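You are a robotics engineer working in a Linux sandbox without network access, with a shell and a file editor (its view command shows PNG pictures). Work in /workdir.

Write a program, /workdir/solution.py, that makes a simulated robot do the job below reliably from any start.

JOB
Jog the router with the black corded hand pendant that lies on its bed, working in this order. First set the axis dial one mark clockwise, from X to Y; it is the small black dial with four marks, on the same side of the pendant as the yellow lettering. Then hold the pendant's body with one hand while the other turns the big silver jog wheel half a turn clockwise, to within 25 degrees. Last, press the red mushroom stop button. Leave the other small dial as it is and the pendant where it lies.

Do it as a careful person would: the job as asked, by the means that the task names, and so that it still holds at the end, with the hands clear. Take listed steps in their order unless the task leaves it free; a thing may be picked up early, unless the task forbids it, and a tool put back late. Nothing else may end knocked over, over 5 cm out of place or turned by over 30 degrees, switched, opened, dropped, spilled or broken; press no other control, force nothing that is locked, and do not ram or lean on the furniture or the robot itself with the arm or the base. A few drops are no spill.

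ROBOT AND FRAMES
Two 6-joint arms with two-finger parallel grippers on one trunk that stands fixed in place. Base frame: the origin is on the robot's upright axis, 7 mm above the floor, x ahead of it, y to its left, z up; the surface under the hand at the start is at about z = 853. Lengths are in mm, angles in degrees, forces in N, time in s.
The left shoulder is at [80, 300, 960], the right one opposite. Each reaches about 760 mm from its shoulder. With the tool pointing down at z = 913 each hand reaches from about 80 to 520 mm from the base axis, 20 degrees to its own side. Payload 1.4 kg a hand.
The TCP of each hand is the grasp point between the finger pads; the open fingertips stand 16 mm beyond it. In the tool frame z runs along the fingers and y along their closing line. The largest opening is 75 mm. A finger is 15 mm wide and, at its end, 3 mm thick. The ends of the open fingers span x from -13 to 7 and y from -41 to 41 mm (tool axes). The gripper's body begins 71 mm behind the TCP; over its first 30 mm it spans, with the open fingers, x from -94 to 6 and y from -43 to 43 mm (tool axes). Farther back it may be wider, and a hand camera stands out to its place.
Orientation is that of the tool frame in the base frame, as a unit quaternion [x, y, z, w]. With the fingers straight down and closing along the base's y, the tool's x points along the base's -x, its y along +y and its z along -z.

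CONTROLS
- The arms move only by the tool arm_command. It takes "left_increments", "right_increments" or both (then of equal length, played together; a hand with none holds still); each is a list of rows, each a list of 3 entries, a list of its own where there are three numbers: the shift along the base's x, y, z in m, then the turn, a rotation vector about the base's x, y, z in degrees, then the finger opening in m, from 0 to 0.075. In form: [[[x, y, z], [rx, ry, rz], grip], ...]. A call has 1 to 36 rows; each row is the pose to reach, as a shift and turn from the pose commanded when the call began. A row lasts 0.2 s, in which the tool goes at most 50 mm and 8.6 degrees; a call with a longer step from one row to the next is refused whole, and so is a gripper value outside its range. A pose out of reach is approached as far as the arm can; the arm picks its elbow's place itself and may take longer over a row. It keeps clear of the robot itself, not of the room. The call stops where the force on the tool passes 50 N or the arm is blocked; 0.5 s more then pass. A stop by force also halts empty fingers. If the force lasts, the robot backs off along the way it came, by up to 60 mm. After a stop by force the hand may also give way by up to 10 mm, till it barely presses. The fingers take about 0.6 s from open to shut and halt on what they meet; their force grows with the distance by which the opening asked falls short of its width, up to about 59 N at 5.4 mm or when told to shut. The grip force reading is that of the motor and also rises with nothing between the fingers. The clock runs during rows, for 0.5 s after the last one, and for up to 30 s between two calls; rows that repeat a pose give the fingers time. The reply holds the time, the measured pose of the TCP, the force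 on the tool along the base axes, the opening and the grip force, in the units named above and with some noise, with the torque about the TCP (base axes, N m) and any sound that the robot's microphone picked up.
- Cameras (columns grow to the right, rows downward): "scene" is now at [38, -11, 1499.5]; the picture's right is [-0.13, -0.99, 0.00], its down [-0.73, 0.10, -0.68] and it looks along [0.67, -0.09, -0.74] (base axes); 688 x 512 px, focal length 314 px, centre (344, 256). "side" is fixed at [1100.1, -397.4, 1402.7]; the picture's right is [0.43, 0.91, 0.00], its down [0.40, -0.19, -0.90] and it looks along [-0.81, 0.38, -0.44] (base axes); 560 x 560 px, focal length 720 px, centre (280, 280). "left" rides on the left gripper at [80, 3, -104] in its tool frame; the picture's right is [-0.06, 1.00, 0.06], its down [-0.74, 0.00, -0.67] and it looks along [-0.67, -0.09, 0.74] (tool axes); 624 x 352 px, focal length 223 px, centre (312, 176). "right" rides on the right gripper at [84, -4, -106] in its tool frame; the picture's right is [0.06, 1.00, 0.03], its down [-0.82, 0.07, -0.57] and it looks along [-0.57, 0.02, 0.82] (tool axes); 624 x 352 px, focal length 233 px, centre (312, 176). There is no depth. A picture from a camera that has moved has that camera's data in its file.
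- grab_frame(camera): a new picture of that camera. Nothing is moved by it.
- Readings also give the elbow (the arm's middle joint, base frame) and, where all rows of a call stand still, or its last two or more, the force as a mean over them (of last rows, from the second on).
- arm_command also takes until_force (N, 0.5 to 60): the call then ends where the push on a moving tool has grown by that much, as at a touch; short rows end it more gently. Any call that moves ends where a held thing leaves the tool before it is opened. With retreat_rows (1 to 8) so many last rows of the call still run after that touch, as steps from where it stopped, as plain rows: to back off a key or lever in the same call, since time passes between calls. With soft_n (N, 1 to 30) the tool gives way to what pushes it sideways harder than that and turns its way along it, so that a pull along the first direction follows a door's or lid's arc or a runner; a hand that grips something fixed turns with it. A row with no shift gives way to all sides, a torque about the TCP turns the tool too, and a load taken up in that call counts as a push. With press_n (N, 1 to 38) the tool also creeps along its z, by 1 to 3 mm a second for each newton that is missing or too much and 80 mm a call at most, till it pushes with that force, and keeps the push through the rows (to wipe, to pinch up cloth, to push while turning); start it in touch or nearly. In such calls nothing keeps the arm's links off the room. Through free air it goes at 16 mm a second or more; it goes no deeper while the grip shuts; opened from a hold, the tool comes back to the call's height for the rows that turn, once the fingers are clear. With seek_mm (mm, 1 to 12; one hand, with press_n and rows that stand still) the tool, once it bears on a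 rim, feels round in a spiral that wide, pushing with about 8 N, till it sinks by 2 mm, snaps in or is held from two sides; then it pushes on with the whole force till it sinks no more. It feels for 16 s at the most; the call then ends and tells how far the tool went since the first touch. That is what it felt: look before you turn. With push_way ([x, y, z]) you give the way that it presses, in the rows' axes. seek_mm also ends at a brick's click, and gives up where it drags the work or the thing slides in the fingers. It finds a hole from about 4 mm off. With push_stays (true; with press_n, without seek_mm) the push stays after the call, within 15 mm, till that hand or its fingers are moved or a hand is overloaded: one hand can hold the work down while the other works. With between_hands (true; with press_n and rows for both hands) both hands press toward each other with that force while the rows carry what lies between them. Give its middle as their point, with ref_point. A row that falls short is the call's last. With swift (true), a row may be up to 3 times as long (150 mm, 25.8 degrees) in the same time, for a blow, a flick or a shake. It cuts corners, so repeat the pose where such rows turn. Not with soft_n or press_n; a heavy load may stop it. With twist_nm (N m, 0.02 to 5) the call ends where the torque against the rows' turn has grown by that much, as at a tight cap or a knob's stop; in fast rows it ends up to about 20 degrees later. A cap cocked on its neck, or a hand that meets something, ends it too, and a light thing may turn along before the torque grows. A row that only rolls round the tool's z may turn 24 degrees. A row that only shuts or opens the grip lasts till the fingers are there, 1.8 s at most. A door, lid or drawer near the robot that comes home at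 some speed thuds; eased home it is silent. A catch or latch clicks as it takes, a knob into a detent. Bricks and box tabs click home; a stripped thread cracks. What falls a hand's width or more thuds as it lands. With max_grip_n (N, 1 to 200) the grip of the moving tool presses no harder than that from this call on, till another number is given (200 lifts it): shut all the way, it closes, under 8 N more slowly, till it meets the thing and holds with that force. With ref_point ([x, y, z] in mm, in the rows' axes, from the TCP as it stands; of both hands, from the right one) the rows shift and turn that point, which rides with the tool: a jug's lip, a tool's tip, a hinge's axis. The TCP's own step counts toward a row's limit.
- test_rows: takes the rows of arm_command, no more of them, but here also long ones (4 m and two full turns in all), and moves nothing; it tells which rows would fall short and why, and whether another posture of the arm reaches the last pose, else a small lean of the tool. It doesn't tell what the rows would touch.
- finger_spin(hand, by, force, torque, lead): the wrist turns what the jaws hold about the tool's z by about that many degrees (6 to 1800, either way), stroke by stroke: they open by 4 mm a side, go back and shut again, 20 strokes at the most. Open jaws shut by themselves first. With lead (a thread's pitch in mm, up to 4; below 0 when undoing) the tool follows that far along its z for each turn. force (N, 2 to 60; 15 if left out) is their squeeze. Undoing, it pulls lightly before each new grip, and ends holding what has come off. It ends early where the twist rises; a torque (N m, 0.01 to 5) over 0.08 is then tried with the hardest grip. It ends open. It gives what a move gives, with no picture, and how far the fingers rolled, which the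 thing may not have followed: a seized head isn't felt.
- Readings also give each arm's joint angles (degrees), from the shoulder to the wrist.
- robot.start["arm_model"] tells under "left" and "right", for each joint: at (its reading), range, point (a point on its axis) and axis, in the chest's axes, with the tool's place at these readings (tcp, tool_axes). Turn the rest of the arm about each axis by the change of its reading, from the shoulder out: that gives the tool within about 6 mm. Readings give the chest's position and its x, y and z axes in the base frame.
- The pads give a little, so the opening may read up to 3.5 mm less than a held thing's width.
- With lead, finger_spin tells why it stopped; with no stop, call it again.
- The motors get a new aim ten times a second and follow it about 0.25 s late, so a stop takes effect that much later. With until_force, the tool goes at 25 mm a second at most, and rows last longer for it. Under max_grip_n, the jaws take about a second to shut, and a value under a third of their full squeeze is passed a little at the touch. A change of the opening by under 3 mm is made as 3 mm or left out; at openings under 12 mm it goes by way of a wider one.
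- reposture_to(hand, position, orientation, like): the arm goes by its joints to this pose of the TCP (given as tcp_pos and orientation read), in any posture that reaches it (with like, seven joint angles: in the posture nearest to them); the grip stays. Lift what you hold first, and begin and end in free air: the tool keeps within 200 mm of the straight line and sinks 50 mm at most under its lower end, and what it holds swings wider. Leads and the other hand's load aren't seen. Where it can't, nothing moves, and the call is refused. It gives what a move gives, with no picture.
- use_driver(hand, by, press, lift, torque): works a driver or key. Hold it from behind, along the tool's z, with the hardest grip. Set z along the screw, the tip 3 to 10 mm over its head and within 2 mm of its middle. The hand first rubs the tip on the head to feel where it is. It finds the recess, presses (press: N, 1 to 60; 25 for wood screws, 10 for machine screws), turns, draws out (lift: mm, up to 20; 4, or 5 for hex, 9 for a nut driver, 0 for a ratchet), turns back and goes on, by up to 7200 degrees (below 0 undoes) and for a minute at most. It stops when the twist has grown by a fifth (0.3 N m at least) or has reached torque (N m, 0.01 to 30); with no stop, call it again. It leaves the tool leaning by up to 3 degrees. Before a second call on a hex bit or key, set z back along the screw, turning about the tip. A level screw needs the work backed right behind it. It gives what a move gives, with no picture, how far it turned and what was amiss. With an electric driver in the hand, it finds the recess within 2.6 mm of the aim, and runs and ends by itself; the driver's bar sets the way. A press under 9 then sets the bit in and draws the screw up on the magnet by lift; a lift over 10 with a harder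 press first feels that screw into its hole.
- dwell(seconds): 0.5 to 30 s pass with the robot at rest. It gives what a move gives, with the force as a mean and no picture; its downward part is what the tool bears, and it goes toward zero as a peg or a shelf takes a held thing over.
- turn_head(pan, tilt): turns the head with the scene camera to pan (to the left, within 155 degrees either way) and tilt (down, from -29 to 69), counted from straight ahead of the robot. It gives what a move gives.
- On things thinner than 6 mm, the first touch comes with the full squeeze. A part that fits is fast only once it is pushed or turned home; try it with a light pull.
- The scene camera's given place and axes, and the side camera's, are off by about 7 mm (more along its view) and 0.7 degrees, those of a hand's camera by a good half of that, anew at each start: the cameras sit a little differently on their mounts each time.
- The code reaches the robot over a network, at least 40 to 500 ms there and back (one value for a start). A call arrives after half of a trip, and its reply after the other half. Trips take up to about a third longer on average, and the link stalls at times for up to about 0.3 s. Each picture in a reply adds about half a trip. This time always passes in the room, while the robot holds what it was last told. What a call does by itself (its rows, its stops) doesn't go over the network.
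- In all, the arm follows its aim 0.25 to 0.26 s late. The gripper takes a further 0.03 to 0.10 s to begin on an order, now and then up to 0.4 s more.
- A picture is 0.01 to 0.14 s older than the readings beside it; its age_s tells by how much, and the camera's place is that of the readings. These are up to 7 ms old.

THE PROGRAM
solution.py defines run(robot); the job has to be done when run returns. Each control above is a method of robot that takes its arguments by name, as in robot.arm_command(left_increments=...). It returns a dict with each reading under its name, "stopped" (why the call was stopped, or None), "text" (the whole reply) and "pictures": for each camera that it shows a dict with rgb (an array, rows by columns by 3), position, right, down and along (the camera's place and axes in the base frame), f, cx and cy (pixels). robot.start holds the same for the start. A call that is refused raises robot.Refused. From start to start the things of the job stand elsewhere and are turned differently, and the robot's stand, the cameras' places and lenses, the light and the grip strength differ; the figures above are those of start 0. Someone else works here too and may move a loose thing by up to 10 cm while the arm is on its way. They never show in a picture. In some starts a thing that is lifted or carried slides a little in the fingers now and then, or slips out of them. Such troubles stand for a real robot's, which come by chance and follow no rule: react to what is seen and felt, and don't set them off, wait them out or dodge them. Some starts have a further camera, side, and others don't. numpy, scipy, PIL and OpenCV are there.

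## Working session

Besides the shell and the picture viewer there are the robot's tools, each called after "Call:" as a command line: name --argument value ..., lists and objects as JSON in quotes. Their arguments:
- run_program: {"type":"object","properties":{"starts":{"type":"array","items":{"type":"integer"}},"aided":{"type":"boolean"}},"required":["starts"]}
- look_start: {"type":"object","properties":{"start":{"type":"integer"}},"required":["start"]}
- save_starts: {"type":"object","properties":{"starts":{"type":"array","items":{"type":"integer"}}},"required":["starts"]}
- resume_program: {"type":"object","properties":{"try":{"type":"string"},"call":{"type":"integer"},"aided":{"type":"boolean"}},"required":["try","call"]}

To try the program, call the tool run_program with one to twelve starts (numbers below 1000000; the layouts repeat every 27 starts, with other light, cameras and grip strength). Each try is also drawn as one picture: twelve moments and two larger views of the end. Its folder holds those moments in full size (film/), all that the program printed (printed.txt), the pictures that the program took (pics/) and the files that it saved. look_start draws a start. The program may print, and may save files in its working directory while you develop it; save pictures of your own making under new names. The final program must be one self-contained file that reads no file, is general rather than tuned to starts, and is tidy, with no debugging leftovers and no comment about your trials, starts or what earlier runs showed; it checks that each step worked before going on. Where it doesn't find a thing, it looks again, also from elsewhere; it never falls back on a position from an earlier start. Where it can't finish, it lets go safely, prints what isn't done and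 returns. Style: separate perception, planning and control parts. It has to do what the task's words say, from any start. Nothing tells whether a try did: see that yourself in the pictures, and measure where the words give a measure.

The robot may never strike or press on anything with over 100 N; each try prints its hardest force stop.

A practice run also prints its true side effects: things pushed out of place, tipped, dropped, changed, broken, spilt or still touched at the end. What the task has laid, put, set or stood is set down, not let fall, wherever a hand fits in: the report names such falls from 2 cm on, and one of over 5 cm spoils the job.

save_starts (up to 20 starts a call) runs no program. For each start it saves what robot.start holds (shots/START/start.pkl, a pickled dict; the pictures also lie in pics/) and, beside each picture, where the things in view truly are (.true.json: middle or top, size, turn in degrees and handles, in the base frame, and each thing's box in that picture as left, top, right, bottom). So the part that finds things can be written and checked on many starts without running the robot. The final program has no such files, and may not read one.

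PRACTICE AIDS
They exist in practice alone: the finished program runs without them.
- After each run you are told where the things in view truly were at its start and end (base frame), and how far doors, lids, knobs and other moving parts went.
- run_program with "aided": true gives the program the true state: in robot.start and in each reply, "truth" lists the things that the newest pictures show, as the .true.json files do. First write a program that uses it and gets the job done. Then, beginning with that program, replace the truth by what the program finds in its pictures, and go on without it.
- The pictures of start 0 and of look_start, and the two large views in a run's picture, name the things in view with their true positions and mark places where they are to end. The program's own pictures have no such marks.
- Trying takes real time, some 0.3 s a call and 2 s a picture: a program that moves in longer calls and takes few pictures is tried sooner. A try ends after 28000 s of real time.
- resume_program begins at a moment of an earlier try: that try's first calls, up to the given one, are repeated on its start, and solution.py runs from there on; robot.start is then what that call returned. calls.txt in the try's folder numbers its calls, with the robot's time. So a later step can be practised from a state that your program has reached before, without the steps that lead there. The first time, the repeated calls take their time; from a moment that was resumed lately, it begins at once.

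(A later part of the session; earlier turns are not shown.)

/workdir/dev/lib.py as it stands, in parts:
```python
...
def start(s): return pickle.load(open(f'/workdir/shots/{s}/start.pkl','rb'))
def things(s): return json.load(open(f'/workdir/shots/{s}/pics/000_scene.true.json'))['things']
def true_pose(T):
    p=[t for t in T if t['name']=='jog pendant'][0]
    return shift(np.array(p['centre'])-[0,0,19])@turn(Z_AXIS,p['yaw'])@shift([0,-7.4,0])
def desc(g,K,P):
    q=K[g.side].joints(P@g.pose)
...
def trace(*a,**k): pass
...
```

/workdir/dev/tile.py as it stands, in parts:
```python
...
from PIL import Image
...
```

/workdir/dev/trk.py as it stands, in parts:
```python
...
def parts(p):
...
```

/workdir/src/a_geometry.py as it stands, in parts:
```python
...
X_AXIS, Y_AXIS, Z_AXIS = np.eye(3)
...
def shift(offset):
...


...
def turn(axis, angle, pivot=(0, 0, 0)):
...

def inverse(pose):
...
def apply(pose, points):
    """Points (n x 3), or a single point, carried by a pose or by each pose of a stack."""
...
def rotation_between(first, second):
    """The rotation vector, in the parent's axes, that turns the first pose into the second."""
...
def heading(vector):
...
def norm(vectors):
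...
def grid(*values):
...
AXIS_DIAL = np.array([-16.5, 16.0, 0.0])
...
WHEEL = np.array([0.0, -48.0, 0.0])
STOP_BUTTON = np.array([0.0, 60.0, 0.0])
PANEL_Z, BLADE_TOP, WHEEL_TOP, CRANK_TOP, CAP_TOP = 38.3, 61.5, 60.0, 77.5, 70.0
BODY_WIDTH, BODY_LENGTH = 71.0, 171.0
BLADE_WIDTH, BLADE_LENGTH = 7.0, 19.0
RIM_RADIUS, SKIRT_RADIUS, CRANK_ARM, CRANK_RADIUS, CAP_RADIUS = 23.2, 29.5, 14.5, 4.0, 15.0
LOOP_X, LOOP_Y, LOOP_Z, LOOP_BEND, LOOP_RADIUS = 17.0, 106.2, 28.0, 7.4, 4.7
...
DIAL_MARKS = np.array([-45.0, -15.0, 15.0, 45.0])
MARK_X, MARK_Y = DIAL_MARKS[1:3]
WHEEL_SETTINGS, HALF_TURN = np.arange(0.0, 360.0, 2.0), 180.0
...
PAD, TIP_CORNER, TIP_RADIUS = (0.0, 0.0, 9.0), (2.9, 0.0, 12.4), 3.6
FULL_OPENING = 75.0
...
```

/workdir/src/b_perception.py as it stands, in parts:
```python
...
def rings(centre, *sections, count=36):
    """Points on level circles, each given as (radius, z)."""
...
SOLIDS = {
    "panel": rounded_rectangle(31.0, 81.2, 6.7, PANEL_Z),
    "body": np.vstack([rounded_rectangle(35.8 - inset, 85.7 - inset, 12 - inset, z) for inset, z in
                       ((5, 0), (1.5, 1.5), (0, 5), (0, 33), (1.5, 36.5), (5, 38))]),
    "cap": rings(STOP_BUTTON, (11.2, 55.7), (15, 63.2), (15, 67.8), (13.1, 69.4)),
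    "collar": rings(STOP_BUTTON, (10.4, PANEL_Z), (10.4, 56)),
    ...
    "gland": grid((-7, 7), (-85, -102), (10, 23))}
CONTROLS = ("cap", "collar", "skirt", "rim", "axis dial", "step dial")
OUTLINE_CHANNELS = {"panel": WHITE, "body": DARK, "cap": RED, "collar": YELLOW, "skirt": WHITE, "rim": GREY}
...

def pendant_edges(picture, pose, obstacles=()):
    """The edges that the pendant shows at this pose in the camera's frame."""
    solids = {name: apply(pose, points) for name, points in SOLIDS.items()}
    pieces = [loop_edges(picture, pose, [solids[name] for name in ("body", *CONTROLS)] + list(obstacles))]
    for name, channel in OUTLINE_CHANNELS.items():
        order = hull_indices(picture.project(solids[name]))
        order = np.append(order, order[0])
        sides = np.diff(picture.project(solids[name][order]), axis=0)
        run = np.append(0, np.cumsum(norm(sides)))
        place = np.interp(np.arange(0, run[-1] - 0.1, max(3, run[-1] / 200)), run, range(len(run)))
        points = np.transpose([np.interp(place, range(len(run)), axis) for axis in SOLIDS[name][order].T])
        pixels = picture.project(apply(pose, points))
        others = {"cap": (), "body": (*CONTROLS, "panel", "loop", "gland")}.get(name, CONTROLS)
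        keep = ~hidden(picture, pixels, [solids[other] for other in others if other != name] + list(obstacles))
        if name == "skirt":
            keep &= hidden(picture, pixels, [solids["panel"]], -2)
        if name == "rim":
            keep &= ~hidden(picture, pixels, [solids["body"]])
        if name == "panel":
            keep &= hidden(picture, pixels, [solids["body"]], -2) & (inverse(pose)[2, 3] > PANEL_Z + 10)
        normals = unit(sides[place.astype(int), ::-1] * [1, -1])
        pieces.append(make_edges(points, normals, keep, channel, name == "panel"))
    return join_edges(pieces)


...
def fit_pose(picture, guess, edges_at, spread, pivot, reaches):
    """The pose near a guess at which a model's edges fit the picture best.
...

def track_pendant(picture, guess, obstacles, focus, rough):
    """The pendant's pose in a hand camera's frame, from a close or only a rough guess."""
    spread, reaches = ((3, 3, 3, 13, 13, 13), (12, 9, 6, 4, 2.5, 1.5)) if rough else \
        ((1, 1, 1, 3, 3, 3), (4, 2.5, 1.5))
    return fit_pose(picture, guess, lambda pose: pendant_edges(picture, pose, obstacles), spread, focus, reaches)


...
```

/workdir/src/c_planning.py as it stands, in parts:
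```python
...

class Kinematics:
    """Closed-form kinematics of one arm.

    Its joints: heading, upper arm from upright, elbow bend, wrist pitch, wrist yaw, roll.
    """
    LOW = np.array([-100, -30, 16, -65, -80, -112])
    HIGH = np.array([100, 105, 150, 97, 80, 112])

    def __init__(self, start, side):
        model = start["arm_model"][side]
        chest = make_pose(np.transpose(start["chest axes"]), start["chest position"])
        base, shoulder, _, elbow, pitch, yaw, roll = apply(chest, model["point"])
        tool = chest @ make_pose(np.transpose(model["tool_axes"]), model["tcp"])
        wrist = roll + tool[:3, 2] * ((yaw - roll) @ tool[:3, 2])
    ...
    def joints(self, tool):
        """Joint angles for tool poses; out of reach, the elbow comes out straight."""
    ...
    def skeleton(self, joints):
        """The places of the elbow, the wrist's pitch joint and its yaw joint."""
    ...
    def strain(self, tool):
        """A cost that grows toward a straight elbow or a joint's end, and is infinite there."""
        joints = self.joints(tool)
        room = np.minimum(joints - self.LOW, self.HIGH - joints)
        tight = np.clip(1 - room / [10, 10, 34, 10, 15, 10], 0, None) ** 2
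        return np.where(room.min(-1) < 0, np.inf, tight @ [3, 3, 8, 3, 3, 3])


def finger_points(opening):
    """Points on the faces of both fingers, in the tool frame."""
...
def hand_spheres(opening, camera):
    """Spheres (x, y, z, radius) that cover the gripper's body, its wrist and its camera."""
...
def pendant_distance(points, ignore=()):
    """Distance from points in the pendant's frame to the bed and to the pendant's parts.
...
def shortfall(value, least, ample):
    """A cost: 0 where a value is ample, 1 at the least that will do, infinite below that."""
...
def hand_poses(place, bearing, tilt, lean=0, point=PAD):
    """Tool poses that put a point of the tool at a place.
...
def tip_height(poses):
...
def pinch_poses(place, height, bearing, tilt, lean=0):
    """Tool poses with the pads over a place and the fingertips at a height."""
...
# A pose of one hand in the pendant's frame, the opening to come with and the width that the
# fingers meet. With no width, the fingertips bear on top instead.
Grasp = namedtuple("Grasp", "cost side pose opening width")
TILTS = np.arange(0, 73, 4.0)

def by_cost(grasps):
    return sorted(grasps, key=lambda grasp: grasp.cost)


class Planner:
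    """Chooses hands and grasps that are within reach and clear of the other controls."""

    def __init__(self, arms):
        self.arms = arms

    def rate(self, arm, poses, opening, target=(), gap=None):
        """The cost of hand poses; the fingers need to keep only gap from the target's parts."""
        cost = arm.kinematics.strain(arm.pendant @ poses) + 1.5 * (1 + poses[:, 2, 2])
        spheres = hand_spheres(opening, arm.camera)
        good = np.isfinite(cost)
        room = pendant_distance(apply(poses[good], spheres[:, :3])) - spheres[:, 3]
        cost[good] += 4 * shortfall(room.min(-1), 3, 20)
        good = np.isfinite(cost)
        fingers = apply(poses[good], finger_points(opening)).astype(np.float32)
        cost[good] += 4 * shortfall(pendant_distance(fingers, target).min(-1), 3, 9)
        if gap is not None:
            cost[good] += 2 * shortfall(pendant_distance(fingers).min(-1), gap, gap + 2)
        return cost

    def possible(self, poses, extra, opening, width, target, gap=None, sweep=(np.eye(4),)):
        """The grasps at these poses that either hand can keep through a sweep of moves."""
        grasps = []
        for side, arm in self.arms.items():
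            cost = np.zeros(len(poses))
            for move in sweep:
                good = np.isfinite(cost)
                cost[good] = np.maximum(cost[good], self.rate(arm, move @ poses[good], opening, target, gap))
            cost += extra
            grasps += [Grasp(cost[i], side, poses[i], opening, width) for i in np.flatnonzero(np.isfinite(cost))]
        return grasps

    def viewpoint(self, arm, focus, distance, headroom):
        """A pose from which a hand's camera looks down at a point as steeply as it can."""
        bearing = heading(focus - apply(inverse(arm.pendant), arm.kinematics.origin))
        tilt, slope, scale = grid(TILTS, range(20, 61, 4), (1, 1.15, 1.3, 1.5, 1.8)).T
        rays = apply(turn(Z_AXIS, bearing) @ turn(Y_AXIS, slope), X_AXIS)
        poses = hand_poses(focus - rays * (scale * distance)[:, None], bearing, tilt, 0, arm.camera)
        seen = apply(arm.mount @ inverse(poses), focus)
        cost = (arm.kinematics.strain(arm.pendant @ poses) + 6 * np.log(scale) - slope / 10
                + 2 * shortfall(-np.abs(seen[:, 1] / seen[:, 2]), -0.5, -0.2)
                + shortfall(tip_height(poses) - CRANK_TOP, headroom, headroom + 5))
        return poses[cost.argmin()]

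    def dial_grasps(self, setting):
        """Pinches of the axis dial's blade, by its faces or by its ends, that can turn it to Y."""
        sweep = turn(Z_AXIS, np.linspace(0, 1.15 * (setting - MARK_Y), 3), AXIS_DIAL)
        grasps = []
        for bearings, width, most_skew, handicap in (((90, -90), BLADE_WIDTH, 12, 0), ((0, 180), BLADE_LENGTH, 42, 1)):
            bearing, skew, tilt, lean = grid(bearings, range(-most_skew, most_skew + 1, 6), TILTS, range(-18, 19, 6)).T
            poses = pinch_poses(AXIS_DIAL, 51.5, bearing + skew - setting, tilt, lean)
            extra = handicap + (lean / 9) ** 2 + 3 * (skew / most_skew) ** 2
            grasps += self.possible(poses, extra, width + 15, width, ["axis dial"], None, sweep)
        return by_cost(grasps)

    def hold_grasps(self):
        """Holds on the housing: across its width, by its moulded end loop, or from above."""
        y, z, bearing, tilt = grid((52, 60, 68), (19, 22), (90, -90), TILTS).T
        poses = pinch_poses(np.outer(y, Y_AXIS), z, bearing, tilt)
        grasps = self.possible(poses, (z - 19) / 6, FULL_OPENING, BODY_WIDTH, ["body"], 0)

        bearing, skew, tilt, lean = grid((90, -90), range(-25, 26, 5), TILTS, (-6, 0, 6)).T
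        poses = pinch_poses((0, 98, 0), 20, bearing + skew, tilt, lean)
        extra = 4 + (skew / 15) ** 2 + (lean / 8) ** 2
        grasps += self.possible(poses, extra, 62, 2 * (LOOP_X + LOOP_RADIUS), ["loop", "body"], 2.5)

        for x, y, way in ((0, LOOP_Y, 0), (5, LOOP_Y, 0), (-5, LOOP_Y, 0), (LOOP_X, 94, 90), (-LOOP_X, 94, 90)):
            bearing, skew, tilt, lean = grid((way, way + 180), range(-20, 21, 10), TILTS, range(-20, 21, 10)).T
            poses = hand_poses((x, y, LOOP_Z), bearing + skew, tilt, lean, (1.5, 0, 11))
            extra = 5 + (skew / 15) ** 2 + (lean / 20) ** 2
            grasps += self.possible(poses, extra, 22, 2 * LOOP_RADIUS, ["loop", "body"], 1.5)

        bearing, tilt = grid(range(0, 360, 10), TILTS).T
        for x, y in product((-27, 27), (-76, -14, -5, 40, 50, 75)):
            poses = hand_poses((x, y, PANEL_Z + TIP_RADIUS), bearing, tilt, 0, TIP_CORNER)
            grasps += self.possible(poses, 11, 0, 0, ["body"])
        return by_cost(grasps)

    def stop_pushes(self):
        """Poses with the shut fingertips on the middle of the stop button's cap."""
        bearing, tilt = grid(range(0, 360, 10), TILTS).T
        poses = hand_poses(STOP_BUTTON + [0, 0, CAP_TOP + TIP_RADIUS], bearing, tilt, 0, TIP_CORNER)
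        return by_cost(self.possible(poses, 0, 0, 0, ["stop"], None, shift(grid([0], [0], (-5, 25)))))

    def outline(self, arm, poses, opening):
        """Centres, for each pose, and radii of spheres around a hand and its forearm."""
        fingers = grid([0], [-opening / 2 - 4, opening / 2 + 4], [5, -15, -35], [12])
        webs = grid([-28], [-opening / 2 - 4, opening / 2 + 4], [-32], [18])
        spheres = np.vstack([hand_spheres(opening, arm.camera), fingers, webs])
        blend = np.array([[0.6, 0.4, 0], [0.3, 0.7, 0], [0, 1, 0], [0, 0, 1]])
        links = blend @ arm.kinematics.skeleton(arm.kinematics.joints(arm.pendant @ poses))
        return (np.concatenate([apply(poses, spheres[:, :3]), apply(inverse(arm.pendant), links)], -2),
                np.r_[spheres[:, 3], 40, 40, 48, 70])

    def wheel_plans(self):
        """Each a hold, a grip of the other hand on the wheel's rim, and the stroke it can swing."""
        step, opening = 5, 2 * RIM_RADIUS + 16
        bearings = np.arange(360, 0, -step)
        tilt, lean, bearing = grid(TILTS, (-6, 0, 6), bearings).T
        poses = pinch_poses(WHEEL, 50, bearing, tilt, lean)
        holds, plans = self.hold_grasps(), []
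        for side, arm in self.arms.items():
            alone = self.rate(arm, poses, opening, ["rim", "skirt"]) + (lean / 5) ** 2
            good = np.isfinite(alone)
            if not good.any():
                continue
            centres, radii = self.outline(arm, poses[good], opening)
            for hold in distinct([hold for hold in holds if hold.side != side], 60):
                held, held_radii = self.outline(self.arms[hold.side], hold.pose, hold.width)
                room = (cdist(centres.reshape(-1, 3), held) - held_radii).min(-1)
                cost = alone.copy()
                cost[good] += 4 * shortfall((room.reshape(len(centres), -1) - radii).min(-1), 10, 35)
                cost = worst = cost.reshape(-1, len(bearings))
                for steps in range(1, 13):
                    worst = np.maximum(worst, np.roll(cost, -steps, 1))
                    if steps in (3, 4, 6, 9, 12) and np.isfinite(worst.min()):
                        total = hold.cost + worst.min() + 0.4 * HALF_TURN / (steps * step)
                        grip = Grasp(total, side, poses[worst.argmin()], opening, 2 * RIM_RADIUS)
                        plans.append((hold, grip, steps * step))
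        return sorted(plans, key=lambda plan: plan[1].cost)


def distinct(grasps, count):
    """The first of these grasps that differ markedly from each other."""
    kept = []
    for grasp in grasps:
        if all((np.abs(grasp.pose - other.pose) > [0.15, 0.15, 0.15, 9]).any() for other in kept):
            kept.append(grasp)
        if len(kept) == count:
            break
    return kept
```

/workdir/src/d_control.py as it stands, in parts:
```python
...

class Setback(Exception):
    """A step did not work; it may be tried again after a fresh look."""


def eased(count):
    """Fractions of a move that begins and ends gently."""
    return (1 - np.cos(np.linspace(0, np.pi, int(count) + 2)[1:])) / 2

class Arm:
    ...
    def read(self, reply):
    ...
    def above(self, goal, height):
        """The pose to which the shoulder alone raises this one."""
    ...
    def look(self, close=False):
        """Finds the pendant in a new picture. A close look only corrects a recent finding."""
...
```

```bash
cd /workdir && python3 - <<'E'
s=open('src/b_perception.py').read()
s=s.replace('''def pendant_edges(picture, pose, obstacles=()):
    """The edges that the pendant shows at this pose in the camera's frame."""
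    solids = {name: apply(pose, points) for name, points in SOLIDS.items()}''','''def pendant_edges(picture, pose, obstacles=(), model=SOLIDS):
    """The edges that the pendant shows at this pose in the camera's frame."""
    solids = {name: apply(pose, points) for name, points in model.items()}''')
s=s.replace("for axis in SOLIDS[name][order].T","for axis in model[name][order].T")
s=s.replace('''CONTROLS = ("cap",''','''PRESSED_SOLIDS = dict(SOLIDS, cap=SOLIDS["cap"] - STOP_TRAVEL * Z_AXIS,
                      collar=rings(STOP_BUTTON, (10.4, PANEL_Z), (10.4, 56 - STOP_TRAVEL)))
CONTROLS = ("cap",''')
s=s.replace("def track_pendant(picture, guess, obstacles, focus, rough):","def track_pendant(picture, guess, obstacles, focus, rough, model=SOLIDS):")
s=s.replace("    return fit_pose(picture, guess, lambda pose: pendant_edges(picture, pose, obstacles), spread, focus, reaches)","    return fit_pose(picture, guess, lambda pose: pendant_edges(picture, pose, obstacles, model),\n                    spread, focus, reaches)")
s+='''

def stop_is_down(picture, pose, foreground):
    """Whether the pendant fits the picture better with its stop button pressed than without."""
    down, up = (track_pendant(picture, pose, foreground, (0, 0, PANEL_Z), False, model).support
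                for model in (PRESSED_SOLIDS, SOLIDS))
    trace("stop", 100 * down, 100 * up)
    return down > up
'''
open('src/b_perception.py','w').write(s)
s=open('src/a_geometry.py').read()
s=s.replace("BODY_WIDTH, BODY_LENGTH = 71.0, 171.0","BODY_WIDTH, BODY_LENGTH, STOP_TRAVEL = 72.0, 171.0, 4.5")
open('src/a_geometry.py','w').write(s)

s=open('src/c_planning.py').read()
a=s.index('def by_cost(');b=s.index('def distinct(')
s=s[:a]+'''class Planner:
    """Chooses hands and grasps that are within reach and clear of the other controls."""

    def __init__(self, arms):
        self.arms, self.failures = arms, []

    def ranked(self, grasps):
        """The grasps from best to worst; a kind that has failed in this run counts for less."""
        kinds = [(grasp.side, grasp.width) for grasp in self.failures]
        grasps = [grasp._replace(cost=grasp.cost + 3 * kinds.count((grasp.side, grasp.width)) ** 3) for grasp in grasps]
        return sorted(grasps, key=lambda grasp: grasp.cost)

    def rate(self, arm, poses, opening, target=(), gap=None):
        """The cost of hand poses; the fingers need to keep only gap from the target's parts."""
        cost = arm.kinematics.strain(arm.pendant @ poses) + 1.5 * (1 + poses[:, 2, 2])
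        spheres = hand_spheres(opening, arm.camera)
        good = np.isfinite(cost)
        room = pendant_distance(apply(poses[good], spheres[:, :3])) - spheres[:, 3]
        cost[good] += 4 * shortfall(room.min(-1), 2, 20)
        good = np.isfinite(cost)
        fingers = apply(poses[good], finger_points(opening)).astype(np.float32)
        cost[good] += 4 * shortfall(pendant_distance(fingers, target).min(-1), 2.5, 9)
        if gap is not None:
            cost[good] += 2 * shortfall(pendant_distance(fingers).min(-1), gap, gap + 2)
        return cost

    def outline(self, arm, poses, opening):
        """Centres, for each pose, and radii of spheres around a hand and its forearm."""
        fingers = grid([0], [-opening / 2 - 4, opening / 2 + 4], [5, -15, -35], [12])
        webs = grid([-28], [-opening / 2 - 4, opening / 2 + 4], [-32], [18])
        spheres = np.vstack([hand_spheres(opening, arm.camera), fingers, webs])
        blend = np.array([[0.6, 0.4, 0], [0.3, 0.7, 0], [0, 1, 0], [0, 0, 1]])
        links = blend @ arm.kinematics.skeleton(arm.kinematics.joints(arm.pendant @ poses))
        return (np.concatenate([apply(poses, spheres[:, :3]), apply(inverse(arm.pendant), links)], -2),
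                np.r_[spheres[:, 3], 40, 40, 48, 70])

    def crowding(self, outline, hold):
        """The cost, for each pose of an outline, of coming near the hand that has this hold."""
        centres, radii = outline
        held, held_radii = self.outline(self.arms[hold.side], hold.pose, hold.width)
        room = (cdist(centres.reshape(-1, 3), held) - held_radii).min(-1).reshape(centres.shape[:2]) - radii
        return 4 * shortfall(room.min(-1), 8, 35)

    def possible(self, poses, extra, opening, width, target, gap=None, sweep=(np.eye(4),)):
        """The grasps at these poses that either hand can keep through a sweep of moves."""
        grasps = []
        for side, arm in self.arms.items():
            cost = np.zeros(len(poses))
            for move in sweep:
                good = np.isfinite(cost)
                cost[good] = np.maximum(cost[good], self.rate(arm, move @ poses[good], opening, target, gap))
            cost += extra
            grasps += [Grasp(cost[i], side, poses[i], opening, width) for i in np.flatnonzero(np.isfinite(cost))]
        return grasps

    def viewpoint(self, arm, focus, distance, headroom=15, aside=0, grasp=None, hold=None):
        """A pose from which a hand's camera looks down at a point.

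        It lies aside of the arm's own direction by an angle, or else on the way to a grasp.
        """
        way = heading(focus - apply(inverse(arm.pendant), arm.kinematics.origin)) + aside
        if grasp:
            way = heading(grasp.pose[:3, 1]) - 90
        veer, tilt, slope, scale = grid((-30, -15, 0, 15, 30), TILTS, range(16, 61, 4), (1, 1.15, 1.3, 1.5, 1.8)).T
        rays = apply(turn(Z_AXIS, way + veer) @ turn(Y_AXIS, slope), X_AXIS)
        poses = hand_poses(focus - rays * (scale * distance)[:, None], way + veer, tilt, 0, arm.camera)
        seen = apply(arm.mount @ inverse(poses), focus)
        cost = (arm.kinematics.strain(arm.pendant @ poses) + 6 * np.log(scale) - slope / 10 + (veer / 12) ** 2
                + 2 * shortfall(-np.abs(seen[:, 1] / seen[:, 2] + 0.2), -0.3, -0.05)
                + shortfall(tip_height(poses) - CRANK_TOP, headroom, headroom + 5))
        if grasp:
            cost += (norm(rotation_between(grasp.pose, poses)) / 12) ** 2
        if hold:
            good = np.isfinite(cost)
            cost[good] += self.crowding(self.outline(arm, poses[good], FULL_OPENING), hold)
        if not np.isfinite(cost.min()):
            raise Setback(f"the {arm.side} hand has no place to look from")
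        return poses[cost.argmin()]

    def dial_grasps(self, setting):
        """Pinches of the axis dial's blade, by its faces or by its ends, that can turn it toward Y."""
        sweep = turn(Z_AXIS, np.linspace(0, 1.15 * DIAL_STEP * np.sign(setting - MARK_Y), 3), AXIS_DIAL)
        grasps = []
        for bearings, width, most_skew, handicap in (((90, -90), BLADE_WIDTH, 12, 0), ((0, 180), BLADE_LENGTH, 42, 1)):
            bearing, skew, tilt, lean = grid(bearings, range(-most_skew, most_skew + 1, 6), TILTS, range(-18, 19, 6)).T
            poses = pinch_poses(AXIS_DIAL, 51.5, bearing + skew - setting, tilt, lean)
            extra = handicap + (lean / 9) ** 2 + 3 * (skew / most_skew) ** 2
            grasps += self.possible(poses, extra, width + 15, width, ["axis dial"], None, sweep)
        return self.ranked(grasps)

    def hold_grasps(self):
        """Holds on the housing: across its width, by its moulded end loop, or from above."""
        y, z, bearing, tilt = grid((52, 60, 68), (19, 22), (90, -90), TILTS).T
        poses = pinch_poses(np.outer(y, Y_AXIS), z, bearing, tilt)
        grasps = self.possible(poses, (z - 19) / 6, FULL_OPENING, BODY_WIDTH, ["body"], 0)

        bearing, skew, tilt, lean = grid((90, -90), range(-15, 16, 5), TILTS, (-6, 0, 6)).T
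        poses = pinch_poses((0, 98, 0), 20, bearing + skew, tilt, lean)
        extra = 5 + (skew / 10) ** 2 + (lean / 8) ** 2
        grasps += self.possible(poses, extra, 62, 2 * (LOOP_X + LOOP_RADIUS), ["loop", "body"], 2.5)

        flip, back, skew, tilt, lean = grid((1, -1), (0, 180), (-10, 0, 10), TILTS[2:16], range(-20, 21, 10)).T
        for x, y, way in ((0, LOOP_Y, 0), (5, LOOP_Y, 0), (10, 105.7, -20), (13, 104.5, -35), (LOOP_X, 95, -90)):
            places = np.c_[flip * x, y + 0 * flip, LOOP_Z + 0 * flip]
            poses = hand_poses(places, flip * way + back + skew, tilt, lean, (2, 0, 11.5))
            extra = 6 + 2 * (way != 0) + (skew / 10) ** 2 + (lean / 20) ** 2
            grasps += self.possible(poses, extra, 19, 2 * LOOP_RADIUS, ["loop", "body"], 0.5)

        bearing, tilt = grid(range(0, 360, 10), TILTS).T
        for x, y in product((-27, 27), (-76, -10, 40, 50, 75)):
            poses = hand_poses((x, y, PANEL_Z + TIP_RADIUS), bearing, tilt, 0, TIP_CORNER)
            grasps += self.possible(poses, 20, 0, 0, ["body"])
        return self.ranked(grasps)

    def wheel_grips(self, holds):
        """Grips on the wheel's rim, each with the stroke it can swing beside one of these holds."""
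        step, opening = 5, 2 * RIM_RADIUS + 24
        bearings = np.arange(360, 0, -step)
        short, tilt, bearing = grid((0, 4, 8), np.r_[TILTS[:15], 60:73:2], bearings).T
        poses = pinch_poses(WHEEL - apply(turn(Z_AXIS, bearing), X_AXIS) * short[:, None], 51, bearing, tilt)
        grips = []
        for side, arm in self.arms.items():
            others = distinct([hold for hold in holds if hold.side != side], 8)
            if not others:
                continue
            alone = self.rate(arm, poses, opening, ["rim", "skirt"]) + (short / 4) ** 2
            good = np.isfinite(alone)
            outline = self.outline(arm, poses[good], opening)
            for hold in others:
                cost = alone.copy()
                cost[good] += self.crowding(outline, hold)
                cost = worst = cost.reshape(-1, len(bearings))
                for steps in range(1, 13):
                    worst = np.maximum(worst, np.roll(cost, -steps, 1))
                    if steps in (3, 4, 6, 9, 12) and np.isfinite(worst.min()):
                        total = hold.cost + worst.min() + 0.4 * HALF_TURN / (steps * step)
                        grips.append(Grasp(total, side, poses[worst.argmin()], opening, 2 * RIM_RADIUS,
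                                           steps * step, hold))
        return self.ranked(grips)

    def stop_pushes(self):
        """Poses with the shut fingertips just over the middle of the stop button's cap."""
        bearing, tilt = grid(range(0, 360, 5), TILTS).T
        poses = hand_poses(STOP_BUTTON + [0, 0, CAP_TOP + TIP_RADIUS + 3], bearing, tilt, 0, TIP_CORNER)
        pushes = self.possible(poses, tilt / 15, 0, 0, ["stop"], None, shift(grid([0], [0], (-10, 0))))
        yaws = [self.arms[push.side].kinematics.joints(self.arms[push.side].pendant @ push.pose)[4] for push in pushes]
        return self.ranked([push._replace(cost=push.cost + abs(yaw) / 15) for push, yaw in zip(pushes, yaws)])


def distinct(grasps, count):
    """Of each width, the first few of these grasps that differ markedly from each other."""
    kept = []
    for grasp in grasps:
        alike = [other.pose for other in kept if other.width == grasp.width]
        if len(alike) < count and all((np.abs(grasp.pose - pose) > [0.2, 0.2, 0.2, 9]).any() for pose in alike):
            kept.append(grasp)
    return kept
'''
s=s.replace('''# fingers meet. With no width, the fingertips bear on top instead.
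Grasp = namedtuple("Grasp", "cost side pose opening width")''','''# fingers meet. With no width, the fingertips bear on top instead. A grip on the wheel also has
# the angle that it can swing and the hold of the other hand that goes with it.
Grasp = namedtuple("Grasp", "cost side pose opening width stroke hold", defaults=(0, None))''')
s=s.replace('''

class Kinematics:''','''

class Setback(Exception):
    """A step did not work; it may be tried again after a fresh look."""


class Kinematics:''',1)
s=s.replace("LOW = np.array([-100, -30, 16,","LOW = np.array([-100, -30, 12,").replace("[10, 10, 34, 10, 15, 10]","[10, 10, 38, 10, 15, 10]").replace("[3, 3, 8, 3, 3, 3]","[3, 3, 10, 3, 3, 3]")
open('src/c_planning.py','w').write(s)
E
cd dev; cat > tplan.py <<'E'
from lib import *
from types import SimpleNamespace as NS
st=start(0);K={h:Kinematics(st,h) for h in('left','right')};dx=float(sys.argv[1])
for s in (map(int,sys.argv[2:]) if sys.argv[2:] else range(27)):
    P=shift([dx,0,0])@true_pose(things(s));t=time.time()
    pl=Planner({h:NS(side=h,kinematics=K[h],camera=np.array([84,0,-106.]),pendant=P) for h in K})
    d=pl.dial_grasps(-15);w=pl.wheel_grips(pl.hold_grasps());e=pl.stop_pushes()
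    print(s,'D',desc(d[0],K,P) if d else None,'| H',' '.join(map(str,(desc(w[0].hold,K,P),apply(w[0].hold.pose,TIP_CORNER)[:2].round(),'|',desc(w[0],K,P),w[0].stroke))) if w else None,'S',round(e[0].cost,1) if e else None,round(time.time()-t,1))
E
sed -i 's/^MARK_X, MARK_Y = DIAL_MARKS\[1:3\]/MARK_X, MARK_Y, DIAL_STEP = -15.0, 15.0, 30.0/' ../src/a_geometry.py
python3 tplan.py 0 0 1 3 5 7 8 10 11 17 18 19 22 23 24 25; python3 tplan.py 12 1 3 7 22 24 26
```

```text
0 D l w7 c0.8 t44 b105 l0 e59 | H r w9 c7.8 t49 b170 l10 e47 [ -0. 106.] | l w46 c9.2 t28 b140 l0 e49 60 S 3.7 1.0
1 D l w19 c3.2 t64 b-3 l0 e43 | H l w72 c1.4 t52 b-90 l0 e42 [ 0. 67.] | r w46 c11.3 t66 b10 l0 e29 20 S 3.7 0.3
3 D r w19 c7.2 t48 b165 l0 e28 | H r w0 c21.1 t52 b160 l0 e48 [27. 40.] | l w46 c23.8 t62 b90 l0 e59 45 S 4.5 0.4
5 D l w19 c1.5 t48 b15 l0 e57 | H l w9 c7.5 t49 b0 l-10 e45 [  0. 106.] | r w46 c9.1 t44 b85 l0 e51 60 S 3.9 0.7
7 D r w19 c5.3 t48 b-153 l-6 e44 | H r w9 c6.7 t45 b-180 l10 e52 [  0. 106.] | l w46 c8.5 t52 b165 l0 e49 60 S 3.8 0.6
8 D l w7 c0.4 t36 b-75 l0 e50 | H r w72 c3.1 t56 b-90 l0 e68 [ 0. 67.] | l w46 c8.7 t44 b-125 l0 e56 30 S 1.7 1.3
10 D r w7 c0.1 t20 b105 l0 e58 | H r w72 c0.7 t20 b90 l0 e42 [-0. 66.] | l w46 c11.2 t66 b95 l0 e45 20 S 2.0 1.4
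11 D r w19 c2.0 t60 b27 l0 e66 | H l w9 c7.6 t51 b0 l-20 e48 [  0. 106.] | r w46 c9.4 t56 b50 l0 e54 60 S 4.8 0.4
17 D l w7 c1.9 t52 b105 l-6 e46 | H r w0 c20.5 t48 b160 l0 e53 [ 27. -10.] | l w46 c24.4 t64 b60 l0 e92 45 S 4.8 0.5
18 D r w7 c0.4 t40 b105 l0 e61 | H l w0 c21.9 t60 b40 l0 e49 [-27.  40.] | r w46 c24.5 t62 b175 l0 e45 45 S 3.5 0.7
19 D r w7 c2.3 t45 b-75 l12 e60 | H l w9 c7.8 t55 b-180 l20 e76 [ -0. 106.] | r w46 c11.9 t62 b-25 l0 e43 30 S 2.8 0.7
22 D r w19 c2.6 t64 b27 l0 e48 | H l w9 c7.7 t51 b0 l-20 e46 [  0. 106.] | r w46 c11.4 t64 b25 l0 e45 30 S 5.2 0.3
23 D l w19 c1.5 t44 b9 l0 e50 | H l w9 c6.5 t36 b0 l0 e46 [ -0. 106.] | r w46 c8.4 t56 b70 l0 e50 60 S 3.5 0.7
24 D r w19 c4.2 t64 b-3 l0 e35 | H l w72 c0.6 t48 b-90 l0 e52 [ 0. 67.] | r w46 c22.0 t68 b-15 l0 e15 15 S 4.1 0.3
25 D r w7 c0.4 t44 b105 l0 e54 | H l w9 c12.2 t56 b10 l0 e35 [  0. 106.] | r w46 c13.6 t32 b120 l0 e52 60 S 4.5 0.8
1 D l w19 c3.8 t64 b-3 l0 e37 | H l w72 c2.6 t52 b-90 l0 e34 [ 0. 67.] | r w46 c15.5 t68 b10 l0 e24 20 S 3.9 0.3
3 D r w19 c8.9 t48 b159 l0 e26 | H r w0 c21.1 t52 b150 l0 e50 [27. 40.] | l w46 c25.0 t64 b75 l0 e60 30 S 4.9 0.4
7 D r w19 c6.2 t48 b-153 l-6 e37 | H r w9 c6.8 t45 b-180 l10 e46 [  0. 106.] | l w46 c8.7 t56 b165 l0 e52 60 S 3.9 0.5
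22 D r w19 c3.5 t64 b27 l6 e39 | H l w9 c7.9 t55 b0 l-20 e46 [  0. 106.] | r w46 c12.5 t64 b25 l0 e37 30 S 5.5 0.2
24 D r w19 c5.7 t64 b-3 l-6 e32 | H None S 4.4 0.2
26 D l w19 c7.3 t48 b-159 l-6 e35 | H r w72 c1.2 t52 b-90 l0 e44 [ 0. 67.] | l w46 c3.3 t52 b-160 l0 e53 45 S 3.8 0.6
```

```bash
cd /workdir/dev; cat > t4.py <<'E'
from lib import *
from types import SimpleNamespace as NS
st=start(0);K={h:Kinematics(st,h) for h in('left','right')};rng=np.random.default_rng(0)
for s in (3,17,18,10,25):
    P=true_pose(things(s))
    pl=Planner({h:NS(side=h,kinematics=K[h],camera=np.array([84,0,-106.]),pendant=P) for h in K})
    n=150000;u=lambda a,b:rng.uniform(a,b,n)
    flip=rng.choice([1,-1],n);a=u(-60,120);ac=np.clip(a,0,90)
    x=9.6+7.4*np.sin(np.radians(ac))+np.minimum(a,0)*.16;y=98.8+7.4*np.cos(np.radians(ac))-np.maximum(a-90,0)*.16
    skew=u(-30,30);lean=u(-40,40)
    poses=hand_poses(np.c_[flip*x,y,28+0*x],-flip*ac+rng.choice([0,180],n)+skew,u(0,70),lean,(2,0,11.5))
    fam={'bar':pl.possible(poses,(skew/10)**2+(lean/20)**2,18,9.4,['loop','body'],.5)}
    skew=u(-45,45);lean=u(-20,20)
    fam['outer']=pl.possible(pinch_poses(np.c_[u(-5,5),u(96,108),0*x],u(16,24),90+skew,u(0,70),lean),(skew/15)**2+(lean/10)**2,60,43,['loop','body'],1.5)
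    lean=u(-6,6)
    fam['width']=pl.possible(pinch_poses(np.c_[0*x,u(-78,78),0*x],u(15,29),90+0*x,u(0,70),0),0,75,72,['body'],0)
    for k,g in fam.items():
        g=pl.ranked(g);w=pl.wheel_grips(g) if g else []
        print(s,k,len(g),(desc(g[0],K,P),apply(g[0].pose,TIP_CORNER).round()) if g else '',(desc(w[0].hold,K,P),apply(w[0].hold.pose,TIP_CORNER).round(),desc(w[0],K,P),w[0].stroke) if w else None)
E
python3 t4.py
```

```text
3 bar 0  None
3 outer 0  None
3 width 40309 ('r w72 c0.5 t40 b90 l0 e49', array([ -0., -78.,  21.])) None
17 bar 0  None
17 outer 0  None
17 width 64386 ('l w72 c0.3 t31 b90 l0 e49', array([ -0., -79.,  23.])) None
18 bar 0  None
18 outer 0  None
18 width 68567 ('r w72 c0.2 t11 b90 l0 e50', array([ -0., -80.,  20.])) None
10 bar 140 ('r w9 c4.2 t53 b169 l-1 e35', array([ -1., 106.,  27.])) ('r w9 c4.2 t53 b169 l-1 e35', array([ -1., 106.,  27.]), 'l w46 c5.8 t44 b65 l0 e53', 60)
10 outer 2750 ('r w43 c1.8 t28 b103 l2 e41', array([  2., 107.,  27.])) ('r w43 c1.8 t28 b103 l2 e41', array([  2., 107.,  27.]), 'l w46 c4.8 t62 b70 l0 e76', 45)
10 width 116954 ('r w72 c0.1 t0 b90 l0 e66', array([ -0., -80.,  31.])) None
25 bar 47 ('l w9 c6.3 t56 b12 l-5 e31', array([  0., 106.,  27.])) ('l w9 c6.3 t56 b12 l-5 e31', array([  0., 106.,  27.]), 'r w46 c7.7 t32 b120 l0 e52', 60)
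25 outer 0  None
25 width 55113 ('r w72 c0.2 t18 b90 l0 e50', array([ -0., -79.,  22.])) None
```

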